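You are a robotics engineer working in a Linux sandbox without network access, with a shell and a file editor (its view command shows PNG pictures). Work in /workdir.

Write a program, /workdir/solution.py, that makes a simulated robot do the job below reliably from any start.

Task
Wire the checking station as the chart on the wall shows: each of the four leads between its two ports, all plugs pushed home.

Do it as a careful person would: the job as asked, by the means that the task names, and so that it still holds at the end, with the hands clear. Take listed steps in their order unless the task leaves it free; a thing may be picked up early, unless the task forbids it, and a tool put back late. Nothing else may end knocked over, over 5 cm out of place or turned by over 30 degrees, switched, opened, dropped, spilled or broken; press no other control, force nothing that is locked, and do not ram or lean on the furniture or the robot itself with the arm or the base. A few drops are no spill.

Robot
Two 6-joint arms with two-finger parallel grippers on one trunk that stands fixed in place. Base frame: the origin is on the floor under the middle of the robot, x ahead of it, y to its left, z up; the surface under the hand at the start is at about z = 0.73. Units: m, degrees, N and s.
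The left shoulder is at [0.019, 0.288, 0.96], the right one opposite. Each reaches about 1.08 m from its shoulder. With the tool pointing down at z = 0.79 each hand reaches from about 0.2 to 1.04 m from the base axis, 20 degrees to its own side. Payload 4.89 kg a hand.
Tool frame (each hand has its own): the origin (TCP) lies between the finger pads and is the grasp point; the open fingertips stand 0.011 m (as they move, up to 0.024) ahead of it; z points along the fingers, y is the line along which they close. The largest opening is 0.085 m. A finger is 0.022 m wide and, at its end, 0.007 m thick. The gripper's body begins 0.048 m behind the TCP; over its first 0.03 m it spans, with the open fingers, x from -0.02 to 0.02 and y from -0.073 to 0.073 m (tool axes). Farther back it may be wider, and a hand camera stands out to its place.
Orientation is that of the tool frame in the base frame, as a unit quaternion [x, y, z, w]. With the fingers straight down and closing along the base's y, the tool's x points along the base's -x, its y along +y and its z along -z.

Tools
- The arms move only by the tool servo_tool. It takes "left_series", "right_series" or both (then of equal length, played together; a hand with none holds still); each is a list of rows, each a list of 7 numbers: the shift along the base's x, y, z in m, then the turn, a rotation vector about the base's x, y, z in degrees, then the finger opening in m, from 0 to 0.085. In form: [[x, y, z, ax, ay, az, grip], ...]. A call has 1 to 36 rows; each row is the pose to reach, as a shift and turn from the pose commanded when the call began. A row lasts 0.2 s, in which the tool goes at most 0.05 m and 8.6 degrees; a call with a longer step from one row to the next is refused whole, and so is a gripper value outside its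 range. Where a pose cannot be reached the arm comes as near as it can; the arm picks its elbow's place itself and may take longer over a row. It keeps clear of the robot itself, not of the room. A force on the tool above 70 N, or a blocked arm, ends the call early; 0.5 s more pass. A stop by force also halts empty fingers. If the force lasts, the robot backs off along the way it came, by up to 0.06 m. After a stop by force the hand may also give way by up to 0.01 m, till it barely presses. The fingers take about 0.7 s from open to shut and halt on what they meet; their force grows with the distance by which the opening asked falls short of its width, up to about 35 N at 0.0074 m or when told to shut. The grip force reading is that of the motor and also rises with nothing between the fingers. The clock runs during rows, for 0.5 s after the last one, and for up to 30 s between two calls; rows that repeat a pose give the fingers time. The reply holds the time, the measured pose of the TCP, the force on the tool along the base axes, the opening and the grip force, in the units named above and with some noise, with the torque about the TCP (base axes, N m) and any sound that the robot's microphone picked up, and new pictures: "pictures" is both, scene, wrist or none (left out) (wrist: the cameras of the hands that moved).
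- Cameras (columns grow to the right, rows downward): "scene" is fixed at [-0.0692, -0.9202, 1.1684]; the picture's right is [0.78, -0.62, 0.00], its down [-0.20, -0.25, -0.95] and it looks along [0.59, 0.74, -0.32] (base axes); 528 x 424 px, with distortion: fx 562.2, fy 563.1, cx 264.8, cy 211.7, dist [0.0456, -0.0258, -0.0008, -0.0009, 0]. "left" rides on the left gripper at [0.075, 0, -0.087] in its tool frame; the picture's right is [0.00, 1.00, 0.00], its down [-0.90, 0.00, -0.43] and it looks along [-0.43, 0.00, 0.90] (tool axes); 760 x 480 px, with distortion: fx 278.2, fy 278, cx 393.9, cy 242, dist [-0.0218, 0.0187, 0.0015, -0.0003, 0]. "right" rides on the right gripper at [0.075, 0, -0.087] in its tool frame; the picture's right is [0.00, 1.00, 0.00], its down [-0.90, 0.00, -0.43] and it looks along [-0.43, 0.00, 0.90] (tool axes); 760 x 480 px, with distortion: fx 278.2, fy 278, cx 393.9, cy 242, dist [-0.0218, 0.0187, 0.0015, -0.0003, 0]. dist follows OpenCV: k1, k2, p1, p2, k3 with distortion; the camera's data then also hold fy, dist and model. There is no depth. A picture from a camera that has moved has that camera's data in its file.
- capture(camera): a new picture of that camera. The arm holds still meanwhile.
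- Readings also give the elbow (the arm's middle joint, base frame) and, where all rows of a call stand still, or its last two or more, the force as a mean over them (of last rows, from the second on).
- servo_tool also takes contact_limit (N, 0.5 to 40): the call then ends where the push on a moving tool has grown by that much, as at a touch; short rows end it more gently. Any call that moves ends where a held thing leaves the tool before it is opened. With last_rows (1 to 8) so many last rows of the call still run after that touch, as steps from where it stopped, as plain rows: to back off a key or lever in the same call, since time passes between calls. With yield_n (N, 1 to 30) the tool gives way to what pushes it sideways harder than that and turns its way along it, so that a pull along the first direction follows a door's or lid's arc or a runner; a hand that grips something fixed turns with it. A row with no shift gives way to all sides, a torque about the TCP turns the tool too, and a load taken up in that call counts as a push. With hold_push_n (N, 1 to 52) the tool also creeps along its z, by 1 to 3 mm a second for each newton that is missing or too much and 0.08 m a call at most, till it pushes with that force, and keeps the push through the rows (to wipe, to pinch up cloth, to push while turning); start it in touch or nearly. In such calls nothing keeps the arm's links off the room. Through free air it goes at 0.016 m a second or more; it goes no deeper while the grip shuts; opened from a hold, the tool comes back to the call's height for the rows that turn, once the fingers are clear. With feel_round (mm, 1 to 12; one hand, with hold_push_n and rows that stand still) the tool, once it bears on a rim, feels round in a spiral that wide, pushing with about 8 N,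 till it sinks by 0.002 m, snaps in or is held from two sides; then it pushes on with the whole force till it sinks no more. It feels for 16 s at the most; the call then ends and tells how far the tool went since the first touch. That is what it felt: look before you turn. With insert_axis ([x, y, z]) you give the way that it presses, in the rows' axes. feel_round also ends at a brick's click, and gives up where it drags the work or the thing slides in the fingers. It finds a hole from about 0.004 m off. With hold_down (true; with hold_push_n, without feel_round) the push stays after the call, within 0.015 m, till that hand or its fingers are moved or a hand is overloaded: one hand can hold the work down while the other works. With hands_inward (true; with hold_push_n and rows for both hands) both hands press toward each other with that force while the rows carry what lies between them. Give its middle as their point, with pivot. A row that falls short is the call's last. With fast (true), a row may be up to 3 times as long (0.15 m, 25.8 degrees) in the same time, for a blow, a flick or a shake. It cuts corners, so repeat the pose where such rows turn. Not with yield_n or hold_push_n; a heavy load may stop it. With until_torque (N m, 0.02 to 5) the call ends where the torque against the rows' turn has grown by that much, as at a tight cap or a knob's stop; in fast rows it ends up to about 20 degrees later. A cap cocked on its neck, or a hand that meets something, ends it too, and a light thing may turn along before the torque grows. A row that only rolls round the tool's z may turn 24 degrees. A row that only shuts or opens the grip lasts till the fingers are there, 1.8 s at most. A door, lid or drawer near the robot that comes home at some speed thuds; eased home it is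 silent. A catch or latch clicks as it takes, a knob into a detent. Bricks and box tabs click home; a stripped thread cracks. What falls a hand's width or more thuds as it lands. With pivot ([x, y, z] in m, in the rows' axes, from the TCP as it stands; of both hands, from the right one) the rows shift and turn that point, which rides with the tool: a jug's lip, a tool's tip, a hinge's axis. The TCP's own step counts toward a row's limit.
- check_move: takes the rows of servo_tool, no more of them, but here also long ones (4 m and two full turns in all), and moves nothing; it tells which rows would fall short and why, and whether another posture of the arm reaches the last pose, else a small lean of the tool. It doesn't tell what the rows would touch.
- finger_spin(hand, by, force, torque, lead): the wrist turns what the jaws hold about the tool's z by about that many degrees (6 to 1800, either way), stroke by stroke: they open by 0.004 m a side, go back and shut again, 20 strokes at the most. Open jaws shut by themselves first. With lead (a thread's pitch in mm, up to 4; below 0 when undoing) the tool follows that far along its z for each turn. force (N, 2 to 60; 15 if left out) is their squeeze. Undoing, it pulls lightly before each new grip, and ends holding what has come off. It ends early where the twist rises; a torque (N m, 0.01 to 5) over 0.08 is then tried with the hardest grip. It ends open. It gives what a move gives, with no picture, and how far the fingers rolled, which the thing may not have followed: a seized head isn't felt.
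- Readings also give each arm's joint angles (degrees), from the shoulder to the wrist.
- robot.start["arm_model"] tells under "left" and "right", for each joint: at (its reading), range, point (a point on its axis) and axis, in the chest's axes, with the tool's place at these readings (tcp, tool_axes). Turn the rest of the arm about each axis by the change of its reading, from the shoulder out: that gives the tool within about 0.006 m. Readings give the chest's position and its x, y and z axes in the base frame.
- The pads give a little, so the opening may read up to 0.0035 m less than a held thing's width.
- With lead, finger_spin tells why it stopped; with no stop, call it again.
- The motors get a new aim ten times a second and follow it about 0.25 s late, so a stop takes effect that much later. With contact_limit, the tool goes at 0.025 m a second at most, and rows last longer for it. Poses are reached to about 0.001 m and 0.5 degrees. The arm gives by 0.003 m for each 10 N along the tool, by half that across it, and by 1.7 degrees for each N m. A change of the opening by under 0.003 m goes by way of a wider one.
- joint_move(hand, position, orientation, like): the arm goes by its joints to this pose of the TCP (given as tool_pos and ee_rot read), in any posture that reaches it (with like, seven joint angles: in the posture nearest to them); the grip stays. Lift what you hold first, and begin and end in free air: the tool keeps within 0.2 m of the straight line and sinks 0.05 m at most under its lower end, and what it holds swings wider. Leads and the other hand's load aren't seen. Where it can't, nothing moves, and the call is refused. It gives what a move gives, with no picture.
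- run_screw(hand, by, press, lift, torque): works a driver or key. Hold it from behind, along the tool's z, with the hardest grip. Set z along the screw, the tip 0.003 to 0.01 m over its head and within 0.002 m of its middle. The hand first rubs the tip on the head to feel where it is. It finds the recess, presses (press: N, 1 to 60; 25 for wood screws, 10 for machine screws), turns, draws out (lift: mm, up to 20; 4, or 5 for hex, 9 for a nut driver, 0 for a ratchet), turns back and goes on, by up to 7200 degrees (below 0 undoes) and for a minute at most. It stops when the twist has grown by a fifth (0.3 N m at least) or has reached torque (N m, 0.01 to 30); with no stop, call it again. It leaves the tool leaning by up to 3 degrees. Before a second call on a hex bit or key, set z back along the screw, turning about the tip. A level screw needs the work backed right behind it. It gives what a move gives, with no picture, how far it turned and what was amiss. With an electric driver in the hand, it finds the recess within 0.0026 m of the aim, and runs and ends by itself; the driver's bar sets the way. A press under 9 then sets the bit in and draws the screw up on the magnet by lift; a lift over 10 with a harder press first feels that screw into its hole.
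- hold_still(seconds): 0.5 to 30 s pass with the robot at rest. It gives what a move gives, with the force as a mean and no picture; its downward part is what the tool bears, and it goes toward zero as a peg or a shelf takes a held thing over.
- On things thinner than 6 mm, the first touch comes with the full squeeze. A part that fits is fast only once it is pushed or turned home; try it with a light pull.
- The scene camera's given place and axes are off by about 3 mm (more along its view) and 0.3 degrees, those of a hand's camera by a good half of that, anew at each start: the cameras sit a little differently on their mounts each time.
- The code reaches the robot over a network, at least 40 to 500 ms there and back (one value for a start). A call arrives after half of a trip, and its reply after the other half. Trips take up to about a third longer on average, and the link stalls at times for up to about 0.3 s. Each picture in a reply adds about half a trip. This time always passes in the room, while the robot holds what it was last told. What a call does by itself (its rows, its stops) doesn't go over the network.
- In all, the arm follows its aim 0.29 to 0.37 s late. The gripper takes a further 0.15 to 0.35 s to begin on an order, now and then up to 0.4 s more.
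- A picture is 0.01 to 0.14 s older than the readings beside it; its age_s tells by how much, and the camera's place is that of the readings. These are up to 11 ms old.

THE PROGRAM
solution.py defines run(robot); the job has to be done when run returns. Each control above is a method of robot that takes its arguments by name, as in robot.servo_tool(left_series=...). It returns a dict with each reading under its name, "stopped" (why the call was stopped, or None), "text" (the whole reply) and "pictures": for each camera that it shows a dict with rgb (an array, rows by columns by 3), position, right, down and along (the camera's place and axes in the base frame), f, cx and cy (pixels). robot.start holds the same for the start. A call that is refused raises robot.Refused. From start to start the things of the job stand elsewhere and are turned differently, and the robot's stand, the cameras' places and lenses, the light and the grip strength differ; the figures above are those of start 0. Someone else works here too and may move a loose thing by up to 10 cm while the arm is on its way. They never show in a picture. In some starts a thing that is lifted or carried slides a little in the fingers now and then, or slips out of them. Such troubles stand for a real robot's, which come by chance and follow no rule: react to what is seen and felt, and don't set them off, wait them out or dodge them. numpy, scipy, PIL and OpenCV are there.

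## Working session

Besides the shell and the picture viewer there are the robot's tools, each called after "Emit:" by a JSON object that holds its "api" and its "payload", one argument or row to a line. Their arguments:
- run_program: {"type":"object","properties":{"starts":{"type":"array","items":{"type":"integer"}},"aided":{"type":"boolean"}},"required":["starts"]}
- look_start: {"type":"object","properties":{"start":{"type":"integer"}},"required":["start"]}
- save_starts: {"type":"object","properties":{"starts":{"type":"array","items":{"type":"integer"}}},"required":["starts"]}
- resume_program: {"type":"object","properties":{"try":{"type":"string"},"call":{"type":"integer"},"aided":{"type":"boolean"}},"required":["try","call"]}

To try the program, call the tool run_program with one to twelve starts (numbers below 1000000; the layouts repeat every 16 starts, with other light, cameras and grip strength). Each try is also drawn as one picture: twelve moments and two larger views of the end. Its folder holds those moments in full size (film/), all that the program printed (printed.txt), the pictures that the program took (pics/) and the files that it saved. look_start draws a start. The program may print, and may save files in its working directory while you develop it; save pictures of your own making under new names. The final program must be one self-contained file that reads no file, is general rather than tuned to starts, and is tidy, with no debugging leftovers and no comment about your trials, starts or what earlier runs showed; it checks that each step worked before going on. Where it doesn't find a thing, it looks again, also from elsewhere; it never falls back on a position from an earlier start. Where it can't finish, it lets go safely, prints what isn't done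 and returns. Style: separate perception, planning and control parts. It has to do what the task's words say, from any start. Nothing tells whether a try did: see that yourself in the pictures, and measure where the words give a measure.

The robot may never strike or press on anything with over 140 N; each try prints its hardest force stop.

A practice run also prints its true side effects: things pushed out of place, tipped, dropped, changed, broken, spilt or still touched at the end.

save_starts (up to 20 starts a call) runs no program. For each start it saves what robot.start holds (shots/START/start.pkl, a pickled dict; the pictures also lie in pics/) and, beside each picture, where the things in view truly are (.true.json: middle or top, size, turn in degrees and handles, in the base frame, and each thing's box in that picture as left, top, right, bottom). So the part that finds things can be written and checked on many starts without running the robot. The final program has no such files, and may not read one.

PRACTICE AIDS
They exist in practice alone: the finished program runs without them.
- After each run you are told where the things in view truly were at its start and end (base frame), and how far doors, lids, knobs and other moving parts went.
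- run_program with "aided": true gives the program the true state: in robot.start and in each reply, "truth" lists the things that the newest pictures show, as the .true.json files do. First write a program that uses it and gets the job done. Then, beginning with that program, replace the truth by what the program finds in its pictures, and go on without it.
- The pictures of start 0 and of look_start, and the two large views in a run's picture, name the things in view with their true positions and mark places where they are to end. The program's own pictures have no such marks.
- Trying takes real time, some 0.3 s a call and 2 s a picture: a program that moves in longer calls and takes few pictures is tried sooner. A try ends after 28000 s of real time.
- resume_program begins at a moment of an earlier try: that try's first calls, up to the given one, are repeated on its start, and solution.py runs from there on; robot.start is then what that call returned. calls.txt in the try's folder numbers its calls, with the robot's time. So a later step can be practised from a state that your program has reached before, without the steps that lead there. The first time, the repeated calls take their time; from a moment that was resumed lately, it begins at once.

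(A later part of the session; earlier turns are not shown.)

```bash
cd /workdir; cat src/d_control.py
```

```text
# ======================================================================================================
# Control
# ======================================================================================================

class Setback(Exception):
    """A step did not work out; the hands have to let go and look again."""


class Hands:
    """Moves the hands through poses given in a frame, and keeps the robot's last reply."""

    def __init__(self, robot):
        self.robot = robot
        self.reading = robot.start
        self.frame = Frame()
        self.mounts = {hand: np.zeros(6) for hand in HANDS}
        self.grip = {hand: NARROW for hand in HANDS}
        self.yaw = {hand: 0.0 for hand in HANDS}
        self.snapped = False

    def pose(self, hand):
        """The measured pose; its yaw runs on past a half turn as the wrist does."""
        axes = self.frame.axes.T @ Rotation.from_quat(self.reading[hand + "_ee_rot"]).as_matrix()
        pose = pose_from(self.frame.local(self.reading[hand + "_tool_pos"]), axes @ TOOL_DOWN)
        pose[3] = self.yaw[hand] = self.yaw[hand] + wrapped(pose[3] - self.yaw[hand])
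        return pose

    def width(self, hand):
        return self.reading[hand + "_width"]

    def force(self, hand):
        return np.array(self.reading.get(hand + "_mean force", self.reading[hand + "_wrist_force"])) @ self.frame.axes

    def servo(self, hand, rows, **options):
        rows = [[*map(float, row), float(self.grip[hand])] for row in rows]
        self.reading = self.robot.servo_tool(**{hand + "_series": rows}, **options)
        self.snapped |= "snap" in str(self.reading.get("heard", ""))
        return self.reading["stopped"]

    def follow(self, hand, poses, **options):
        start = self.pose(hand)
        turns = Rotation.from_matrix(attitude(poses) @ attitude(start).T).as_rotvec(degrees=True)
        rows = list(np.hstack([(poses[:, :3] - start[:3]) @ self.frame.axes.T, turns @ self.frame.axes.T]))
        return self.servo(hand, rows + rows[-1:], **options)

    def move(self, hand, waypoints, stride=0.04, **options):
        """Go through the waypoints. Returns why the robot stopped early, or None."""
        poses = np.vstack([self.pose(hand), between([self.pose(hand), *waypoints], stride)])
        for first in range(1, len(poses), 20):
            stopped = self.follow(hand, poses[first:first + 20], **options)
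            if stopped:
                return stopped.split(";")[0]
            errors = np.abs(poses[:first + 20] - self.pose(hand)) @ [1, 1, 1, 0.002, 0.002, 0.002]
            if errors[-1] > 0.016 and "out of reach" in self.reading["text"]:
                back = poses[errors.argmin()::-1][:12]
                self.follow(hand, between([self.pose(hand), *back], stride)[:30])
                return "the arm fell short"
        return None

    def must_move(self, hand, waypoints, stride=0.04, **options):
        stopped = self.move(hand, waypoints, stride, **options)
        if stopped:
            raise Setback(stopped)

    def settle(self, hand, pose):
        """Take out what is left of the error after a move."""
        for _ in range(3):
            error = self.pose(hand) - pose
            if np.linalg.norm(error[:3]) < 0.0005 and np.abs(error[3:]).max() < 0.6:
                break
            self.must_move(hand, [pose])

    def nudge(self, hand, shift, still=3):
        """Shift the commanded pose, which under load is not the measured one, and wait there."""
        return self.servo(hand, [[*(self.frame.axes @ shift), 0, 0, 0]] * (1 + still))

    def fingers(self, hand, opening):
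        self.grip[hand] = opening
        self.nudge(hand, np.zeros(3), still=2)

    def look(self, hand):
        return View(self.robot.capture(camera=hand)["pictures"][hand], self.frame, self.mounts[hand])

    def feel_in(self, hand, radius, push):
        """Feel round on the plate for the hole, then push along the port's axis."""
        return self.servo(hand, [[0] * 6] * 4, hold_push_n=push, feel_round=radius,
                          insert_axis=[float(v) for v in self.frame.axes[:, 0]])


class Job:
    """The wiring job, step by step."""

    BENCH_HEIGHT = 0.73
    LOOKOUTS = {"left": 0.59, "right": 0.10}
    TUG = 6.0           # N; a pull on a lead stays under the force that draws a plug out
    MOST_STEPS = 45

    def __init__(self, robot):
        self.hands = Hands(robot)
        self.space = self.planner = None
        self.hand = "right"     # the hand that moved last
        self.in_port = False    # whether the plug in its fingers sticks in a port
        self.firm = set()       # ports whose plugs did not give when pushed once more
        self.idle = 0           # surveys that showed nothing that could be done

    # ---- getting about -------------------------------------------------------------------------------

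    def adopt(self, frame, ports):
        self.hands.frame = frame
        arms = {hand: Arm(hand, self.hands.robot.start, frame) for hand in HANDS}
        self.space = Workspace(arms, ports)
        self.planner = Planner(self.space)

    def go(self, hand, goal, opening=None, stride=0.04, heights=(0.0, 0.13, 0.2, HIGH), **options):
        """Travel to a pose by a way that touches nothing; the fingers take the opening on the way."""
        start = self.hands.pose(hand)
        if opening is not None:
            self.hands.grip[hand] = opening
        width = max(self.hands.grip[hand], NARROW)
        waypoints = self.space.route(hand, start, goal, width, heights)
        if waypoints is None and HIGH in heights and start[2] < HIGH - 0.01:
            way_out = [start, np.array([min(start[0], -0.06), *start[1:]])]
            way_out.append(at_height(way_out[-1], HIGH))
            if self.space.hand_clearance(between(way_out), width).min() > 0.002:
                self.hands.move(hand, way_out[1:], 0.02, contact_limit=15)
                waypoints = self.space.route(hand, self.hands.pose(hand), goal, width, heights)
        if waypoints is None:
            raise Setback("no free way for the %s hand" % hand)
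        self.hands.must_move(hand, waypoints, stride, **options)
        return waypoints[-1]

    def park(self, hand):
        goal = self.space.arms[hand].parked
        if np.linalg.norm(self.hands.pose(hand)[:3] - goal[:3]) > 0.02:
            self.go(hand, goal, NARROW)

    def engage(self, hand):
        """Make this hand the working one; the other gets out of its way."""
        self.hand = other_hand(hand)
        self.park(self.hand)
        self.hand = hand
        return hand

    # ---- finding the station -------------------------------------------------------------------------

    def find_station(self):
        """Find the count button from high over the bench; it tells roughly where the station stands."""
        hands = self.hands
        height = self.BENCH_HEIGHT + 0.33
        hands.must_move("left", [at_height(hands.pose("left"), height), np.array([*PARKED["left"], 0, 0, 0])])
        for x, y, lean in ((0.47, -0.35, 25.0), (0.47, -0.15, 35.0), (0.42, -0.5, 10.0), (0.42, 0.05, 25.0)):
            hands.must_move("right", [at_height(hands.pose("right"), height), np.array([x, y, height, 0, lean, 0])])
            cap = find_button(hands.look("right"), self.BENCH_HEIGHT + BUTTON_CAP[2])
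            if cap is not None:
                ports = {port: np.array([0.0, y, PORT_HEIGHT]) for port, y in PORT_ALONG.items()}
                self.adopt(Frame(cap - BUTTON_CAP), ports)
                return
        raise Setback("the station was not found")

    def sight_ports(self, hand, pose):
        """The ports' holes as seen from this pose; none if the hand cannot get there."""
        if self.space.hand_clearance(pose[None], NARROW)[0] < 0.014 or not self.space.reaches(hand, pose[None])[0]:
            return []
        try:
            self.go(hand, pose, NARROW)
        except Setback:
            return []
        view = self.hands.look(hand)
        pixels = {port: find_hole(view, place, LEAD_OF[port], 0.012) for port, place in self.space.ports.items()}
        return [Sighting(hand, view.picture, port, pixel) for port, pixel in pixels.items() if pixel is not None]

    def measure_ports(self):
        """Look at the ports from several sides, which gives both their places and the cameras' mount errors."""
        sightings = []
        angles = [(0, 48, 0), (-30, 32, 20), (0, 24, 0), (30, 32, -20)]
        for round_, distance in enumerate((0.205, 0.2, 0.225)):
            for hand, along in (("right", 0.13), ("left", 0.47)):
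                self.engage(hand)
                target = np.array([0.0, along + (0.0, 0.04, -0.03)[round_], PORT_HEIGHT])
                for pose in (viewing_pose(target, distance, *angle) for angle in angles):
                    sightings += self.sight_ports(hand, pose)
            if not sightings:
                continue
            station, ports, mounts, misses = fit_ports(sightings, self.hands.frame)
            sightings = [sighting for sighting, miss in zip(sightings, misses) if miss < 1.5]
            views = [{id(s.picture) for s in sightings if s.hand == hand} for hand in HANDS]
            if min(map(len, views)) >= 3 and {s.port for s in sightings} == set(PORT_ALONG):
                self.hands.mounts = mounts
                self.adopt(station, ports)
                return
        raise Setback("not all ports were found")

    # ---- finding the plugs ---------------------------------------------------------------------------

    def bench_from(self, hand, pose):
        self.hand = hand
        self.go(hand, pose, NARROW)
        return BenchMap(self.hands.look(hand), self.space.fixtures())

    def surest(self, plugs):
        """One sighting of each loose plug: that which fits best and was seen most from above."""
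        def merit(plug):
            return plug.quality + 0.004 * len(plug.cable) - abs(plug.pose[1] - plug.map.view.position[1])

        chosen = []
        for plug in sorted(plugs, key=merit, reverse=True):
            same = [other for other in chosen if other.lead == plug.lead]
            if len(same) < len(self.space.free_ports(plug.lead)) and all(
                    np.linalg.norm(other.pose[:2] - plug.pose[:2]) > 0.015 for other in same):
                chosen.append(plug)
        return chosen

    def layout_of(self, loose, benches):
        """The loose plugs, the seated ones, and for a plug that is unseen a stand-in where its cable leads."""
        def followed(lead, pose):
            return max((bench.follow(lead, pose) for bench in benches), key=lambda plug: len(plug.cable))

        seated = [followed(LEAD_OF[port], home_pose(place))
                  for port, place in self.space.ports.items() if port in self.space.seated]
        seated = [plug if self.space.free_ports(plug.lead) else plug._replace(cable=plug.cable[:50]) for plug in seated]
        known = [[plug for plug in loose + seated if plug.lead == lead] for lead in CHART]
        stand_ins = [far_end(followed(plugs[0].lead, plugs[0].pose)) for plugs in known if len(plugs) == 1]
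        return Layout(loose + list(filter(None, stand_ins)), seated)

    def survey(self):
        """Find the leads from above, from more places if some plugs are missing."""
        leads = [lead for lead in CHART if self.space.free_ports(lead)]
        order = self.hand, other_hand(self.hand)
        benches = [self.bench_from(hand, lookout_pose(self.LOOKOUTS[hand])) for hand in order]
        plugs = [plug for bench in benches for lead in leads for plug in bench.plugs(lead)]
        for along, out in ((0.345, -0.03), (0.78, 0.04), (-0.08, 0.04)):
            if len(self.surest(plugs)) == len(PORT_ALONG) - len(self.space.seated):
                break
            hand = self.engage(self.space.hands_for(along)[0])
            benches.append(self.bench_from(hand, lookout_pose(along, out)))
            plugs += [plug for lead in leads for plug in benches[-1].plugs(lead)]
            self.park(hand)
        return self.layout_of(self.surest(plugs), benches)

    # ---- handling a lead -----------------------------------------------------------------------------

    def lower(self, hand, pose):
        """Bring the fingertips down to the pose, or to just over what they meet on the way."""
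        hands = self.hands
        hands.must_move(hand, [shifted(pose, [0, 0, 0.016])], 0.02)
        touched = hands.move(hand, [pose], 0.003, contact_limit=4)
        for _ in range(3):
            if not touched and hands.force(hand)[2] < 2.0:
                break
            touched = hands.nudge(hand, np.array([0.0, 0.0, 0.0012]))
        if hands.pose(hand)[2] > pose[2] + 0.0045:
            raise Setback("the fingers came down on something")

    def withdraw(self, hand, opening=NARROW):
        """Let go and lift the hand clear."""
        self.hands.fingers(hand, opening)
        self.hands.must_move(hand, [at_height(self.hands.pose(hand), TRAVEL_HEIGHT)], 0.02)

    def tow(self, tow):
        """Pinch a cable and draw it along the bench."""
        hand, hands = tow.hand, self.hands
        self.planner.towed.append(tow)
        above = self.go(hand, at_height(tow.pinch, TRAVEL_HEIGHT), tow.opening)
        wound = np.array([0, 0, 0, above[3] - tow.pinch[3], 0, 0])
        self.lower(hand, tow.pinch + wound)
        hands.fingers(hand, 0.0)
        if not 0.0015 < hands.width(hand) < 0.0055:
            raise Setback("the fingers did not close on the %s cable" % tow.lead)
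        hands.must_move(hand, [shifted(tow.pinch + wound, TOW_LIFT), shifted(tow.goal + wound, TOW_LIFT),
                               shifted(tow.goal + wound, [0, 0, 0.007])], 0.005, contact_limit=self.TUG)
        self.withdraw(hand)

    def look_closely(self, hand, plug):
        """The plug as the hand's camera now sees it from close by."""
        x, y = plug.pose[:2]
        bounds = (x - 0.08, x + 0.08, y - 0.08, y + 0.08)
        bench = BenchMap(self.hands.look(hand), self.space.fixtures(), bounds, 0.0005)
        pose, quality = bench.fit_plug(plug.lead, plug.pose)
        if quality < 0.35 or np.linalg.norm(pose[:2] - plug.pose[:2]) > 0.015 or abs(pose[3] - plug.pose[3]) > 25:
            raise Setback("the %s plug is not where it was seen" % plug.lead)
        return Plug(plug.lead, pose, quality, plug.cable, bench)

    def check_grip(self, hand, lead):
        if abs(self.hands.width(hand) - KIND[lead].width) > 0.002:
            raise Setback("the fingers do not hold the %s plug" % lead)

    def take(self, pick):
        """Grip a plug across its body and lift it. Returns the TCP's height as the fingers closed."""
        hand, hands = pick.hand, self.hands
        self.planner.missed.append(pick.plug.pose)
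        above = self.go(hand, at_height(grasp_pose(pick.plug.pose), TRAVEL_HEIGHT - 0.012), pick.opening)
        grasp = turned_near(grasp_pose(self.look_closely(hand, pick.plug).pose), above)
        self.lower(hand, grasp)
        hands.fingers(hand, 0.0)
        self.check_grip(hand, pick.plug.lead)
        height = hands.pose(hand)[2]
        hands.must_move(hand, [at_height(grasp, TRAVEL_HEIGHT)], 0.012, contact_limit=self.TUG)
        self.planner.missed.pop()
        return height

    def push(self, hand, distance):
        """Push the held plug along the ports' axis until it bears hard. Returns how far it went."""
        start = self.hands.pose(hand)
        self.hands.move(hand, [shifted(start, [distance + 0.011, 0.0, 0.0])], 0.002, contact_limit=17)
        return self.hands.pose(hand)[0] - start[0]

    def press_home(self, hand, port, gap):
        """Grip squarely a plug that sticks in its port, and push it. Returns how far it went."""
        hands, lead = self.hands, LEAD_OF[port]
        pose = plugging_pose(self.space.ports[port], lead, gap)
        hands.must_move(hand, [pose], 0.004, contact_limit=self.TUG)
        hands.settle(hand, pose)
        hands.fingers(hand, 0.0)
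        if hands.width(hand) < 0.008:
            self.space.seated.discard(port)
            raise Setback("no plug sticks in %s" % port)
        return self.push(hand, gap)

    def insert(self, pick, grip_height):
        """Carry the held plug to its port, push it home and let go."""
        hands, hand, port, lead = self.hands, pick.hand, pick.port, pick.plug.lead
        if pick.via is not None:
            hands.must_move(hand, [turned_near(pick.via, hands.pose(hand))], 0.015, contact_limit=self.TUG)
        gap, opening = KIND[lead].pin + 0.01, KIND[lead].width + 0.012
        front = plugging_pose(self.space.ports[port], lead, gap, grip_height)
        self.go(hand, at_height(front, TRAVEL_HEIGHT), stride=0.015, heights=(0.0, 0.13), contact_limit=self.TUG)
        hands.must_move(hand, [front], 0.005, contact_limit=self.TUG)
        hands.settle(hand, front)
        self.check_grip(hand, lead)
        hands.snapped = False
        self.push(hand, gap)
        square = hands.snapped and hands.pose(hand)[0] < -0.0215     # any nearer, the fingers touch the plate
        if not hands.snapped:
            self.check_grip(hand, lead)
            hands.feel_in(hand, 5, 16)
        if not hands.snapped:
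            self.push(hand, 0.0)
        if not hands.snapped:
            hands.move(hand, [front], 0.005)
            raise Setback("the %s plug did not go into %s" % (lead, port))
        self.space.seated.add(port)
        self.in_port = True
        if not square:
            hands.fingers(hand, opening)
            self.press_home(hand, port, 0.001)
        self.withdraw(hand, opening)

    def recover(self, hand):
        """After a setback: put down what the hand carries, let go and get clear."""
        hands = self.hands
        pose = hands.pose(hand)
        if hands.grip[hand] == 0.0:
            if hands.width(hand) > 0.008 and pose[2] > 0.04 and not self.in_port:
                hands.move(hand, [np.array([min(pose[0], -0.11), *pose[1:]])], 0.005, contact_limit=self.TUG)
                hands.move(hand, [at_height(hands.pose(hand), GRIP_HEIGHT + 0.002)], 0.005, contact_limit=4)
            hands.fingers(hand, max(NARROW, hands.width(hand) + 0.01))
        pose = hands.pose(hand)
        if pose[2] < 0.14:
            up = at_height(pose, max(pose[2], TRAVEL_HEIGHT))
            hands.move(hand, [up, np.array([min(up[0], -0.07), *up[1:]])], 0.005, contact_limit=15)

    # ---- the whole job -------------------------------------------------------------------------------

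    def inspect(self):
        """Look down on each seated plug. Returns the ports whose plugs are not plainly home, with their gaps."""
        doubtful = {}
        for port, place in self.space.ports.items():
            if port in self.space.seated - self.firm:
                hand = self.engage(self.space.hands_for(place[1])[0])
                self.go(hand, checking_pose(place[1]), NARROW)
                misfit = plug_misfit(self.hands.look(hand), LEAD_OF[port], place)
                if misfit is None or abs(misfit[0]) > 0.0015 or abs(misfit[1]) > 0.0025:
                    doubtful[port] = 0.002 if misfit is None else max(misfit[0], 0.0)
        return doubtful

    def try_plug(self, port, gap):
        """Push once more on a plug that is in doubt; it is firm if it does not give."""
        place, lead = self.space.ports[port], LEAD_OF[port]
        hand, opening = self.engage(self.space.hands_for(place[1])[0]), KIND[lead].width + 0.012
        self.go(hand, at_height(plugging_pose(place, lead, gap), TRAVEL_HEIGHT), opening)
        self.in_port = True
        if self.press_home(hand, port, gap) < 0.0012:
            self.firm.add(port)
        self.withdraw(hand, opening)

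    def advance(self):
        """Do the next step. Returns True when all plugs are in and checked."""
        self.in_port = False
        if len(self.space.seated) < len(PORT_ALONG):
            self.planner.layout = None
            step = self.planner.next_step(self.survey())
            if step is not None:
                self.firm.clear()
                self.engage(step.hand)
                if isinstance(step, Tow):
                    self.tow(step)
                else:
                    self.insert(step, self.take(step))
                return False
            self.idle += 1
        doubtful = self.inspect()
        for port, gap in doubtful.items():
            self.try_plug(port, gap)
        return not doubtful and len(self.space.seated) == len(PORT_ALONG)

    def wire(self):
        """Returns whether the station is wired and checked."""
        self.find_station()
        self.measure_ports()
        for _ in range(self.MOST_STEPS):
            try:
                if self.advance():
                    return True
            except (Setback, self.hands.robot.Refused) as setback:
                print("Setback:", setback)
                self.recover(self.hand)
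            if self.idle >= 3:
                break
        return False

    def finish(self):
        """Leave both hands empty and clear of the work."""
        if self.space:
            for hand in (self.hand, other_hand(self.hand)):
                self.recover(hand)
                self.park(hand)


def run(robot):
    job, wired = Job(robot), False
    try:
        try:
            wired = job.wire()
        finally:
            job.finish()
    except (Setback, robot.Refused) as setback:
        print("Stopped:", setback)
    empty = [port for port in PORT_ALONG if not job.space or port not in job.space.seated]
    if wired:
        print("All four leads are plugged in and checked.")
    elif empty:
        print("Not done: no plug in " + ", ".join(empty))
    else:
        print("Not done: the plugs are in, but not all were seen or felt to be home.")
```

```bash
cd /workdir; sed -n 275,310p src/c_planning.py; cat dev/plan.py; cat dev/hook.py; cat dev/sub.py; cat dev/build.sh
```

```text
    def over(self, lead):
        """The leads that pass over this one."""
        return [upper for lower, upper in self.crossings if lower == lead]

    def besides(self, lead):
        """Points along all the other leads."""
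        return np.vstack([course for other, course in self.courses.items() if other != lead])

    def is_apart(self, lead, points):
        """Whether the other leads keep off these points, by more where they may hang in the air."""
        return all(distance_from(course, points).min() > (0.013 if self.anchor(other) is None else 0.025)
                   for other, course in self.courses.items() if other != lead)


def spine(plug_pose, back=SLEEVE_END, ahead=0.02):
    """Points along a plug's axis."""
    return plug_pose[:2] + np.linspace(-back, ahead, 12)[:, None] * heading(plug_pose[3])[:2]


def distance_from(obstacle, points):
    """Each point's distance from the nearest point of the obstacle, up to 0.1."""
    return np.minimum(cKDTree(obstacle).query(points, distance_upper_bound=0.1)[0], 0.1)


def trailed(plug_pose, length, goals):
    """Where a plug comes to lie when its cable, held this far from it, is drawn to each goal; how far it goes."""
    poses = np.broadcast_to(plug_pose, (len(goals), 6)).copy()
    sleeve = poses[:, :2] - heading(poses[:, 3])[:, :2] * SLEEVE_END
    lines = sleeve - goals
    drawn = np.maximum(np.linalg.norm(lines, axis=1) - 0.95 * length, 0.0)
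    askew = np.radians(wrapped(poses[:, 3] - yaw_of(lines)))
    yaws = yaw_of(lines) + np.degrees(2 * np.arctan(np.tan(askew / 2) * np.exp(-drawn / 0.035)))
    poses[:, :2] = sleeve + (heading(yaws) * SLEEVE_END - heading(yaw_of(lines)) * drawn[:, None])[:, :2]
    poses[:, 3] = wrapped(yaws)
    return poses, drawn
# dev/plan.py cols run:survey ... : what the present planner would do
import sys
from multiprocessing import Pool
exec(open('/workdir/dev/rec.py').read())
def one(a):
    run,g=a.split(':'); R=loadrec(run); G=surveys(R)[int(g)]; space,L=layout_at(run,R,G); P=Planner(space); t=time.time(); st=P.next_step(L); t=time.time()-t
    c=.0021; x,y=np.meshgrid(np.arange(.06,-.33,-c),np.arange(.88,-.22,-c),indexing='ij'); im=np.zeros(x.shape+(3,),np.uint8)
    for i in G[:2]:
        v=viewof(R[i]); raw=v.sample(v.project(np.stack([x,y,x*0+.003],-1))).clip(0,255).astype(np.uint8)
        m=(y>.345)==(R[i]['hand']=='left'); im[m]=raw[m]
    px=lambda p:(int((.88-p[1])/c),int((.06-p[0])/c))
    if isinstance(st,Tow):
        cv2.arrowedLine(im,px(st.pinch),px(st.goal),(255,0,255),1,tipLength=.1)
        p=max(L.loose_of(st.lead),key=lambda e:len(e.cable)); k=np.linalg.norm(p.cable-st.pinch[:2],axis=1).argmin()*TRACE_STEP
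        for q,l in ((p,k),(L.partner(p),CABLE_LENGTH-k)):
            if q: cv2.line(im,px(st.goal),px(trailed(q.pose,l,st.goal[None,:2])[0][0]),(0,255,255),1)
    elif st:
        cv2.circle(im,px(st.plug.pose),12,(0,255,0),1); pa=L.partner(st.plug)
        if st.via is not None: cv2.arrowedLine(im,px(st.plug.pose),px(st.via),(0,255,0),1,tipLength=.1)
        if pa:
            q=pa.pose if st.via is None else trailed(pa.pose,CABLE_LENGTH+.02,st.via[None,:2])[0][0]
            q=trailed(q,CABLE_LENGTH-.075,space.ports[st.port][None,:2]-[.11,0])[0][0]; cv2.line(im,px(q),px(q[:3]-.04*heading(q[3])),(0,255,255),2)
    cv2.putText(im,'%s %.1fs %s %s %s'%(a[9:],t,' '.join(a[:3]+'<'+b[:3] for a,b in L.crossings),' '.join('%s%.1f'%(l[:3],P.bother(l)) for l in CHART if L.loose_of(l)),('' if P.fussy else '?')+(' l%d o%d'%(st.pinch[4],st.opening*1e3) if isinstance(st,Tow) else 'c%.2f'%st.cost if st else '')),(3,im.shape[0]-4),0,.42,(255,255,0),1)
    return im
if __name__=='__main__':
    cols=int(sys.argv[1]); ims=Pool(2).map(one,sys.argv[2:])
    while len(ims)%cols: ims.append(ims[0]*0)
    save('/tmp/a.png',np.vstack([np.hstack(ims[k:k+cols]) for k in range(0,len(ims),cols)]))


# ---- development instrumentation (not part of the final program) ----
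import pickle as _pk, time as _time, traceback as _tb
_LOG=open('log.txt','w'); _REC=[]; _S={}
def _p(*a): print(*a,file=_LOG,flush=True)
def _f(v,n=4): return np.round(np.asarray(v,float),n).tolist()
def _truth(H,hand,reply):
    T=[t for t in reply.get('truth',[]) if 'plug' in t['name']]
    if not T: return None
    pose=H.pose(hand); t=min(T,key=lambda t:np.linalg.norm(H.frame.local(t['centre'])-pose[:3])); d=H.frame.local(t['centre'])-pose[:3]
    if np.linalg.norm(d)<.09:
        u=heading(pose[3]); _p('      truth',t['name'][:5],'ahead %.1f side %.1f above %.1f yaw %.0f tilt %s'%(d@u*1e3,np.cross(u,d)[2]*1e3,d[2]*1e3,wrapped(t['yaw']+90-pose[3]),t['tilt']),t['foot_top_z'])
    return T
_servo=Hands.servo
def _servo2(s,hand,rows,**o):
    r=_servo(s,hand,rows,**o); _S['n']=_S.get('n',0)+1; p=s.pose(hand); R=s.reading
    extra=[l for l in R['text'].split('\n') if 'went since' in l or 'heard' in l or 'short' in l]
    _p('   #%d t%.0f %s %s %s F%s w%.4f %s %s %s'%(_S['n'],R['time'],hand[0],_f(p[:3]),_f(p[3:],1),_f(s.force(hand),1),s.width(hand),{k:v for k,v in o.items() if k!='insert_axis'} or '',(r or '')[:110],extra or ''))
    return r
Hands.servo=_servo2
def _look2(s,hand):
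    _S['n']=_S.get('n',0)+1
    reply=s.robot.capture(camera=hand); v=View(reply['pictures'][hand],s.frame,s.mounts[hand]); import sys
    who=sys._getframe(1).f_code.co_name; _p('   #%d look %d %s %s'%(_S['n'],len(_REC),hand,who)); T=_truth(s,hand,reply)
    d=dict(v.picture); d['rgb']=cv2.imencode('.png',v.rgb)[1]; J=_S['job']
    _REC.append(dict(pic=d,origin=s.frame.origin,yaw=float(yaw_of(s.frame.axes[:,0])),mount=s.mounts[hand],hand=hand,who=who,pose=s.pose(hand),truth=T,n=_S['n'],width=s.width(hand),
        seated=set(J.space.seated) if J.planner else set(),ports=J.space.ports if J.planner else None,step=_S.get('step')))
    return v
Hands.look=_look2
def _wrap(cls,name,show):
    f=getattr(cls,name)
    def g(s,*a,**k):
        t=_time.process_time()
        try: r=f(s,*a,**k)
        except Setback as e:
            if _S.get('e') is not e: _p('SETBACK in',name,e); _S.setdefault('steps',[]).append('!')
            _S['e']=e; raise
        m=show(s,a,r)
        if m: _p(name,'(%.1fs)'%(_time.process_time()-t),m)
        return r
    setattr(cls,name,g)
def _plug(p): return '%s(%.3f,%.3f,%.0f q%.2f n%d)'%(p.lead,*p.pose[[0,1,3]],p.quality,len(p.cable))
def _step(s,a,r):
    if isinstance(r,Pick): m='PICK %s %s -> %s open %.3f'%(r.hand,_plug(r.plug),r.port,r.opening); _S['step']=('pick',r.plug.lead,r.plug.pose,r.port,r.via); m=('V' if r.via is not None else 'P')+m[1:]+' cost %.2f %s'%(r.cost,'' if r.via is None else _f(r.via[[0,1,3]],2))
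    elif r: m='T %s %s %s -> %s'%(r.hand,r.lead,_f(r.pinch[[0,1,3,4]],3),_f(r.goal[[0,1,3]],3)); _S['step']=('tow',r.lead,r.pinch,r.goal)
    else: m='NONE'
    _S.setdefault('steps',[]).append(m[0]+('' if s.fussy else '?')); return m+('' if s.fussy else ' NOT FUSSY')
_wrap(Planner,'next_step',_step)
_wrap(Job,'survey',lambda s,a,r:' '.join(map(_plug,r.loose)))
_wrap(Job,'look_closely',lambda s,a,r:_plug(r))
_wrap(Job,'take',lambda s,a,r:str(r and _f(r)))
_wrap(Job,'inspect',lambda s,a,r:'doubt '+str({k:float(round(v*1e3,1)) for k,v in r.items()}))
_wrap(Job,'press_home',lambda s,a,r:_S['steps'].append('h') or 'went %.4f'%r)
_push=Job.push
def _push2(s,hand,d):
    if 'truth' in s.hands.robot.start and d>.005: s.hands.look(hand)
    return _push(s,hand,d)
Job.push=_push2
_feel=Hands.feel_in
def _feel2(s,*a): _S['steps'].append('f'); return _feel(s,*a)
Hands.feel_in=_feel2
_wrap(Job,'insert',lambda s,a,r:'done')
_wrap(Job,'tow',lambda s,a,r:'done')
_wrap(Job,'measure_ports',lambda s,a,r:str((_f(s.hands.frame.origin),_f(yaw_of(s.hands.frame.axes[:,0]),2),[_f(p[1]) for p in s.space.ports.values()],{h:_f(m) for h,m in s.hands.mounts.items()})))
_init=Job.__init__
def _init2(s,robot): _init(s,robot); _S['job']=s
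Job.__init__=_init2
_run=run
import builtins as _b
def print(*a,**k):
    if a and a[0]=='Setback:': return
    _b.print(*a,**k)
def run(robot):
    try: _run(robot)
    except Exception: _p(_tb.format_exc()); print(_tb.format_exc()[-300:])
    finally:
        import resource; print(''.join(_S.get('steps',[])),'%dMB'%(resource.getrusage(0).ru_maxrss//1024)); _pk.dump((robot.start['arm_model'],{k:robot.start[k] for k in ('chest position','chest axes')},_REC),open('rec.pkl','wb'))
def sub(f,a,b):
    s=open(f).read(); assert s.count(a)==1,(f,a,s.count(a)); open(f,'w').write(s.replace(a,b))
A,B,C,D=['/workdir/src/'+n for n in ('a_model.py','b_perception.py','c_planning.py','d_control.py')]
H='/workdir/dev/hook.py'
#!/bin/bash
cd /workdir
if [ "$1" = final ]; then cat src/*.py > solution.py; else cat src/*.py dev/hook.py > solution.py; fi
python3 -m pyflakes solution.py 2>/dev/null; python3 -m py_compile solution.py; date
```

```bash
cd /workdir; cat src/b_perception.py
```

```text
# ======================================================================================================
# Perception
# ======================================================================================================

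class View:
    """A picture with its camera's place in a frame, corrected by the mount error (shift, rotation vector)."""

    def __init__(self, picture, frame, mount=np.zeros(6)):
        self.picture = picture
        self.rgb = np.asarray(picture["rgb"])
        u, _, vt = np.linalg.svd(np.array([picture["right"], picture["down"], picture["along"]], float))
        axes = u @ vt
        self.position = frame.local(picture["position"] + mount[:3] @ axes)
        self.axes = Rotation.from_rotvec(mount[3:], degrees=True).as_matrix() @ axes @ frame.axes
        self.focal = np.array([picture["f"], picture.get("fy", picture["f"])], float)
        self.centre = np.array([picture["cx"], picture["cy"]], float)
        self.dist = np.array(picture.get("dist", np.zeros(5)), float)

    def project(self, points):
        """Pixels (column, row) of points; far outside the picture for those behind the camera."""
        seen = (np.asarray(points, float) - self.position) @ self.axes.T
        depth = np.maximum(seen[..., 2], 1e-6)
        x, y = np.clip(seen[..., 0] / depth, -3, 3), np.clip(seen[..., 1] / depth, -3, 3)
        k1, k2, p1, p2, k3 = self.dist
        r2 = x * x + y * y
        gain = 1 + r2 * (k1 + r2 * (k2 + r2 * k3))
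        bent = np.stack([x * gain + 2 * p1 * x * y + p2 * (r2 + 2 * x * x),
                         y * gain + 2 * p2 * x * y + p1 * (r2 + 2 * y * y)], axis=-1)
        return np.where(((seen[..., 2] > 0.01) & (r2 < 4))[..., None], bent * self.focal + self.centre, -1e3)

    def on_level(self, pixel, height):
        """The point at this height that a pixel shows."""
        matrix = np.array([[self.focal[0], 0, self.centre[0]], [0, self.focal[1], self.centre[1]], [0, 0, 1]])
        x, y = cv2.undistortPoints(np.array(pixel, float).reshape(1, 1, 2), matrix, self.dist)[0, 0]
        ray = np.array([x, y, 1.0]) @ self.axes
        return self.position + ray * (height - self.position[2]) / ray[2]

    def sample(self, pixels):
        pixels = pixels.astype(np.float32)
        return cv2.remap(self.rgb, pixels[..., 0], pixels[..., 1], cv2.INTER_CUBIC).astype(np.float32)

    def shows(self, pixels):
        """Which pixels lie in the picture and clear of the hand's own fingers (opened by 0.035 at most)."""
        height, width = self.rgb.shape[:2]
        u, v = pixels[..., 0], pixels[..., 1]
        x, y = (u - self.centre[0]) / self.focal[0], (v - self.centre[1]) / self.focal[1]
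        fingers = (y > 0.04) & (np.abs(x) < np.maximum(0.29, 0.29 + 1.6 * (y - 0.17)))
        return (u > 2) & (v > 2) & (u < width - 3) & (v < height - 3) & ~fingers


def box_corners(box):
    return np.array([[x, y, z] for x in box[0:2] for y in box[2:4] for z in box[4:6]])


def ramp(value, low, high):
    return np.clip((value - low) / (high - low), 0.0, 1.0)


def find_button(view, height):
    """The middle of the count button's green cap, known by the yellow box round it; None if it is not seen."""
    hue, saturation, value = cv2.split(cv2.cvtColor(cv2.GaussianBlur(view.rgb, (0, 0), 1), cv2.COLOR_RGB2HSV))
    green = (hue >= 45) & (hue <= 85) & (saturation > 100) & (value > 25)
    yellow = (hue >= 17) & (hue <= 35) & (saturation > 150) & (value > 40)
    count, _, stats, centres = cv2.connectedComponentsWithStats(green.astype(np.uint8))
    for blob in sorted(range(1, count), key=lambda k: -stats[k, 4]):
        left, top, width, rows, area = stats[blob]
        around = yellow[max(top - rows, 0):top + 2 * rows, max(left - width, 0):left + 2 * width]
        rim = np.array([[left - 2, top + rows + 2], [left + width + 2, top + rows + 2]], float)
        if area > 60 and around.sum() > area and view.shows(rim).all():
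            return view.on_level(centres[blob], height)
    return None


def find_hole(view, guess, lead, reach):
    """The pixel of a port's dark hole within reach of the guess, on the plane of the fronts; else None."""
    step, half_rows, half_columns = 0.00025, 38, 46
    count = int(reach / step) + half_columns
    z, y = np.mgrid[-count:count + 1, -count:count + 1] * step
    pixels = view.project(guess + np.stack([np.zeros_like(y), y, z], axis=-1))
    sight = guess - view.position
    if not view.shows(pixels[count, count]) or sight[0] < 0.45 * np.linalg.norm(sight):
        return None
    z, y = np.mgrid[-half_rows:half_rows + 1, -half_columns:half_columns + 1] * step
    half_width, half_height = KIND[lead].hole
    if half_width == half_height:
        plate = np.hypot(y, z) > half_width
    else:
        plate = (np.abs(y) > half_width) | (np.abs(z) > half_height)
    template = cv2.GaussianBlur(plate.astype(np.float32), (0, 0), 2.5)
    match = cv2.matchTemplate(view.sample(pixels).mean(axis=2), template, cv2.TM_CCOEFF_NORMED)
    row, column = np.unravel_index(match.argmax(), match.shape)
    if match[row, column] < 0.85 or not (0 < row < match.shape[0] - 1 and 0 < column < match.shape[1] - 1):
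        return None

    def peak(before, at, after):
        return 0.5 * (before - after) / (before - 2 * at + after)

    offset = [0.0, column + peak(*match[row, column - 1:column + 2]) + half_columns - count,
              row + peak(*match[row - 1:row + 2, column]) + half_rows - count]
    return view.project(guess + np.array(offset) * step)


Sighting = namedtuple("Sighting", "hand picture port pixel")


def fit_ports(sightings, frame):
    """The ports' places and both cameras' mount errors that explain the sightings best.

    The ports share one line, given by its shift and yaw within the frame. Returns the station's frame,
    the ports in it, the mount errors and each sighting's miss in pixels.
    """
    names = list(PORT_ALONG)
    along = np.array([PORT_ALONG[name] for name in names])
    spread = np.array([2.5, 2.5, 2.5, 0.25, 0.25, 0.25] * len(HANDS) + [30, 30, 10, 3] + [0.1] * len(names))

    def unpack(x):
        mounts = {hand: x[6 * k:6 * k + 6] * [1e-3, 1e-3, 1e-3, 1, 1, 1] for k, hand in enumerate(HANDS)}
        station = Frame(frame.base(x[12:15] * 1e-3), yaw_of(frame.axes[:, 0]) + x[15])
        ports = {name: np.array([0.0, y, PORT_HEIGHT]) for name, y in zip(names, along + x[16:] * 1e-3)}
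        return station, ports, mounts

    def misses(x):
        station, ports, mounts = unpack(x)
        views = {id(s.picture): s for s in sightings}
        views = {key: View(s.picture, station, mounts[s.hand]) for key, s in views.items()}
        return np.array([views[id(s.picture)].project(ports[s.port]) - s.pixel for s in sightings])

    best = least_squares(lambda x: np.concatenate([misses(x).ravel() / 0.25, x / spread]),
                         np.zeros(len(spread)), loss="soft_l1", f_scale=2.0).x
    return (*unpack(best), np.linalg.norm(misses(best), axis=1))


def plug_misfit(view, lead, port):
    """How far the outer end of a plug's body stands out from and beside its place at home, seen from above.

    None if no such plug is seen in the port.
    """
    step, span = 0.0005, 7
    x, y = np.meshgrid(np.arange(-0.045, -0.013, step), np.arange(-0.02, 0.0201, step), indexing="ij")
    pixels = view.project(port + np.stack([x, y, np.full_like(x, KIND[lead].height / 2 - 0.002)], axis=-1))
    rgb, inner = view.sample(pixels), np.abs(y[0]) < 0.015
    beside = ndimage.median_filter(np.median(rgb[:, ~inner], axis=1, keepdims=True), (15, 1, 1), mode="nearest")
    colour = np.median(rgb[(x > -0.023) & (np.abs(y) < 0.004)], axis=0)
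    contrast = colour - beside
    share = ((rgb - beside) * contrast).sum(axis=-1) / np.maximum((contrast ** 2).sum(axis=-1), 1.0)
    body = ramp(share, 0.3, 0.7) * inner
    rise = np.convolve(body.sum(axis=1) * step, np.repeat([1.0, -1.0], span) / span, "valid")
    likeness = colour_likeness(colour / np.maximum(np.median(beside, axis=(0, 1)), 1.0))[lead]
    if not view.shows(pixels).all() or rise.max() < 0.003 or likeness < 0.1:
        return None
    end = rise.argmax() + span
    edges = np.repeat([-1.0, 1.0, 0.0, 1.0, -1.0], [4, 4, round(KIND[lead].width / step) - 8, 4, 4])
    fit = ndimage.convolve1d(share[end + 2:end + 12].mean(axis=0), edges, mode="nearest")
    return np.array([-BODY_END - (x[end, 0] - step / 2), y[0, fit.argmax()] + step / 2])


def colour_likeness(rgb):
    """How much each pixel looks like each lead (0 to 1), given colours in which the background is 1."""
    red, green, blue = np.moveaxis(np.asarray(rgb, np.float32), -1, 0)
    brightest, darkest = reduce(np.maximum, (red, green, blue)), reduce(np.minimum, (red, green, blue))
    return {
        "red": ramp((red - np.maximum(green, blue)) / (brightest + 0.3), 0.08, 0.36),
        "blue": ramp((blue - red) / (brightest + 0.3), 0.08, 0.36),
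        "white": ramp(darkest, 1.04, 1.2),
        "black": ramp(1 - brightest - 1.5 * (brightest - darkest - 0.05).clip(0), 0.27, 0.57),
    }


@lru_cache
def plug_outline(lead):
    """Points round a plug's top face, body and sleeve, about the body's middle with x toward the pin."""
    half = np.array([HALF_BODY, KIND[lead].width / 2, KIND[lead].height / 2])
    signs = box_corners([-1, 1, -1, 1, -1, 1])
    rounding = 0.0015
    body = np.vstack([signs * (half - rounding * (1 - axis)) for axis in np.eye(3)])
    top = signs[signs[:, 2] > 0] * (half - [rounding, rounding, 0.0])
    angles = np.linspace(0, 2 * np.pi, 8, endpoint=False)
    sleeve = np.vstack([np.stack([np.full(8, x), radius * np.cos(angles), radius * np.sin(angles)], axis=1)
                        for x, radius in ((-HALF_BODY, 0.0042), (-SLEEVE_END, 0.003))])
    return top, body, sleeve


Plug = namedtuple("Plug", "lead pose quality cable map")
TRACE_STEP = 0.004      # between the points of a plug's cable


class BenchMap:
    """A picture laid out on the bench's plane, with how much each cell looks like each lead (0 to 1)."""

    LEVEL = 0.003

    def __init__(self, view, fixtures, bounds=BENCH, cell=0.001):
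        self.view, self.cell = view, cell
        self.corner = np.array([bounds[0], bounds[2]])
        x, y = np.ogrid[bounds[0]:bounds[1]:cell, bounds[2]:bounds[3]:cell]
        pixels = np.vstack([view.project(np.stack(np.broadcast_arrays(strip, y, self.LEVEL), axis=-1))
                            for strip in np.array_split(x, 16)], dtype=np.float32)
        hidden = np.zeros(pixels.shape[:2], np.uint8)
        for box in fixtures:
            self.fill(hidden, box_corners(box + [-0.001, 0.002, -0.002, 0.002, 0.0, 0.002]))
        on_bench = (x >= BENCH[0]) & (x <= BENCH[1]) & (y >= BENCH[2]) & (y <= BENCH[3])
        self.seen = view.shows(pixels) & on_bench & (hidden == 0)
        rgb = self.evened(view.sample(pixels)) if self.seen.mean() > 0.05 else np.ones((*hidden.shape, 3))
        self.likeness = {lead: layer * self.seen for lead, layer in colour_likeness(rgb).items()}
        self.occupied = reduce(np.maximum, self.likeness.values())

    def evened(self, rgb):
        """The colours in proportion to those of the bare bench."""
        rgb = cv2.GaussianBlur(rgb / np.median(rgb[self.seen], axis=0), (0, 0), 0.0006 / self.cell)
        dark = reduce(np.logical_or, (layer > 0.4 for lead, layer in colour_likeness(
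            rgb / self.brightness(rgb, self.seen)).items() if lead != "white"))
        room = cv2.distanceTransform((~(dark & self.seen)).astype(np.uint8), cv2.DIST_L2, cv2.DIST_MASK_PRECISE)
        bare = self.seen & (room * self.cell > 0.007)
        return rgb / self.brightness(rgb, bare if bare.any() else self.seen)

    def votes(self, lead, part=np.s_[:]):
        """How much each cell speaks for a plug of this lead, from -1 to 1; other leads may hide it."""
        layer = self.likeness[lead][part]
        return (2 * layer - 1 + 0.7 * (self.occupied[part] - layer)) * self.seen[part]

    def brightness(self, rgb, bare):
        """The bare bench's brightness round each cell, which follows the shadows on it."""
        skip = int(round(0.003 / self.cell))
        nearest = ndimage.distance_transform_edt(~bare[::skip, ::skip], return_distances=False, return_indices=True)
        grey = np.clip(rgb[::skip, ::skip].mean(axis=2)[tuple(nearest)] * 128, 1, 255).astype(np.uint8)
        return cv2.resize(cv2.medianBlur(grey, 19).astype(np.float32) / 128, bare.shape[::-1])[..., None]

    def others(self, lead):
        """How much each cell looks like any lead but this one."""
        return reduce(np.maximum, (layer for other, layer in self.likeness.items() if other != lead))

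    def cells(self, points):
        """The cells (row, column, unrounded) in which points appear, whatever their height."""
        points, eye = np.asarray(points, float), self.view.position
        stretch = (eye[2] - self.LEVEL) / np.maximum(eye[2] - points[..., 2:], 0.01)
        return (eye[:2] + (points[..., :2] - eye[:2]) * stretch - self.corner) / self.cell

    def fill(self, canvas, points, origin=(0, 0)):
        outline = cv2.convexHull(np.round((self.cells(points) - origin)[:, ::-1] * 16).astype(np.int32))
        cv2.fillConvexPoly(canvas, outline, 255, cv2.LINE_AA, 4)

    def read(self, layer, places):
        """A layer's values at places (x, y) on the bench."""
        cells = (np.asarray(places)[..., :2] - self.corner) / self.cell
        return ndimage.map_coordinates(layer, np.moveaxis(cells, -1, 0), order=1, output=np.float32)

    def overlap(self, lead, pose):
        """How well a plug at this pose covers the cells of its colour, from -1 to 1."""
        size = int(0.09 / self.cell)
        origin = np.clip(np.round(self.cells(pose[:3])).astype(int) - size // 2, 0, np.array(self.seen.shape) - size)
        vote = self.votes(lead, np.s_[origin[0]:origin[0] + size, origin[1]:origin[1] + size])
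        top, whole = np.zeros((2, size, size), np.uint8)
        axes = attitude(pose)
        for canvas, points in zip((top, whole, whole), plug_outline(lead)):
            self.fill(canvas, pose[:3] + points @ axes.T, origin)
        if lead == "white":     # its shaded sides need not be any brighter than the bench
            return ((top * np.minimum(vote, 0)).sum() + (whole * np.maximum(vote, 0)).sum()) / max(whole.sum(), 1)
        beyond = whole.copy()   # the body has to end where the pin begins
        self.fill(beyond, pose[:3] + (plug_outline(lead)[1] + [0.005, 0.0, 0.0]) @ axes.T, origin)
        return ((whole * vote).sum() - ((beyond - whole) * np.maximum(vote, 0)).sum()) / max(whole.sum(), 1)

    def fit_plug(self, lead, pose):
        """The pose near this one at which a lying plug fits best, and its overlap."""
        best = self.overlap(lead, pose)
        for shift, turn in ((0.003, 12.0), (0.0015, 6.0), (0.0006, 2.5), (0.0003, 1.0)):
            for _ in range(6):
                steps = [[*(heading(pose[3] + side) * shift), 0, 0, 0] for side in (0, 90, 180, 270)]
                trials = pose + np.array(steps + [[0, 0, 0, turn, 0, 0], [0, 0, 0, -turn, 0, 0]])
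                scores = [self.overlap(lead, trial) for trial in trials]
                if max(scores) <= best:
                    break
                best, pose = max(scores), trials[int(np.argmax(scores))]
        return pose, best

    def trace(self, lead, pose):
        """Points along the cable from a plug's sleeve on, as far as it can be followed."""
        turns = np.array([-24.0, -12.0, -5.0, 0.0, 5.0, 12.0, 24.0])
        layer = np.maximum(self.likeness[lead], 0.3 * self.occupied)
        paths = (pose[:3] - heading(pose[3]) * SLEEVE_END)[None, None, :2]
        yaws, scores = np.array([pose[3] + 180.0]), np.zeros(1)
        for _ in range(int(CABLE_LENGTH / TRACE_STEP)):
            parent = np.repeat(np.arange(len(yaws)), len(turns))
            turn = np.tile(turns, len(yaws))
            yaws = yaws[parent] + turn
            ends = paths[parent, -1] + heading(yaws)[:, :2] * TRACE_STEP
            flank = heading(yaws + 90)[:, :2] * 0.0012
            gain = np.mean([self.read(layer, ends + side * flank) for side in (-1, 0, 1)], axis=0)
            scores = scores[parent] + gain - (turn / 45) ** 2
            order = np.argsort(-scores)
            _, first = np.unique(np.round(np.column_stack([ends / 0.001, yaws / 10])[order]), axis=0,
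                                 return_index=True)
            keep = order[np.sort(first)[:60]]
            paths = np.concatenate([paths[parent[keep]], ends[keep, None]], axis=1)
            yaws, scores = yaws[keep], scores[keep]
        found = np.flatnonzero(self.read(self.likeness[lead], paths[0]) > 0.3)
        gaps = np.flatnonzero(np.diff(np.concatenate([[0], found, [10 ** 6]])) > 7)
        return paths[0, :found[gaps[0] - 1] + 1 if gaps[0] else 1]

    def plugs(self, lead, tries=5):
        """The plugs of this lead that lie in view, the surest first."""
        solid = cv2.blur(self.votes(lead), (int(0.011 / self.cell),) * 2)
        rows, columns = np.indices(solid.shape, sparse=True)
        found = []
        for _ in range(tries):
            row, column = np.unravel_index(solid.argmax(), solid.shape)
            if solid[row, column] < 0.3:
                break
            height = KIND[lead].height / 2
            place = np.array([*(self.corner + np.array([row, column]) * self.cell), self.LEVEL])
            place += (self.view.position - place) * (height - self.LEVEL) / (self.view.position[2] - self.LEVEL)
            starts = [np.array([*(place + heading(yaw) * slide), yaw, 0, 0])
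                      for yaw in np.arange(0.0, 180.0, 20.0) for slide in (-0.007, 0.0, 0.007)]
            pose, _ = self.fit_plug(lead, max(starts, key=lambda start: self.overlap(lead, start)))
            ways = [self.fit_plug(lead, pose + [0, 0, 0, turn, 0, 0]) for turn in (0, 180)]
            ways = [Plug(lead, pose, quality, self.trace(lead, pose), self) for pose, quality in ways]
            plug = max(ways, key=lambda way: way.quality + 0.03 * min(len(way.cable), 20))
            apart = all(np.linalg.norm(plug.pose[:2] - other.pose[:2]) > 0.012 for other in found)
            if plug.quality > 0.35 and len(plug.cable) > 3 and apart:
                found.append(plug)
            for middle in ((row, column), self.cells(plug.pose[:3])):
                solid[np.hypot(rows - middle[0], columns - middle[1]) < 0.018 / self.cell] = -1
        return sorted(found, key=lambda plug: -plug.quality)

    def follow(self, lead, pose):
        """The plug known to be at this pose, with its cable, which sinks from there to the bench."""
        x, y = self.corner + self.cells(pose[:3]) * self.cell
        cable, eye = self.trace(lead, np.array([x, y, *pose[2:]])), self.view.position
        raised = (pose[2] - self.LEVEL) * np.exp(-(np.arange(len(cable)) * TRACE_STEP / 0.15) ** 2)
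        return Plug(lead, pose, 1.0, cable + (eye[:2] - cable) * raised[:, None] / (eye[2] - self.LEVEL), self)

    def leads_over(self, plug):
        """The leads that are seen to pass over a plug's cable."""
        points = np.linspace(plug.cable[:-1], plug.cable[1:], 4, endpoint=False).reshape(-1, 2)
        own = self.read(self.likeness[plug.lead], points)
        return [lead for lead, layer in self.likeness.items() if (self.read(layer, points) - own > 0.5).any()]


def far_end(plug):
    """A stand-in for the unseen plug at the other end of this plug's cable; None if too little of that is seen."""
    cable = plug.cable[::-1]
    if len(cable) < 25:
        return None
    yaw = yaw_of(cable[0] - cable[4])
    place = np.array([*cable[0], KIND[plug.lead].height / 2]) + heading(yaw) * SLEEVE_END
    return Plug(plug.lead, np.array([*place, yaw, 0.0, 0.0]), 0.0, cable, plug.map)
```

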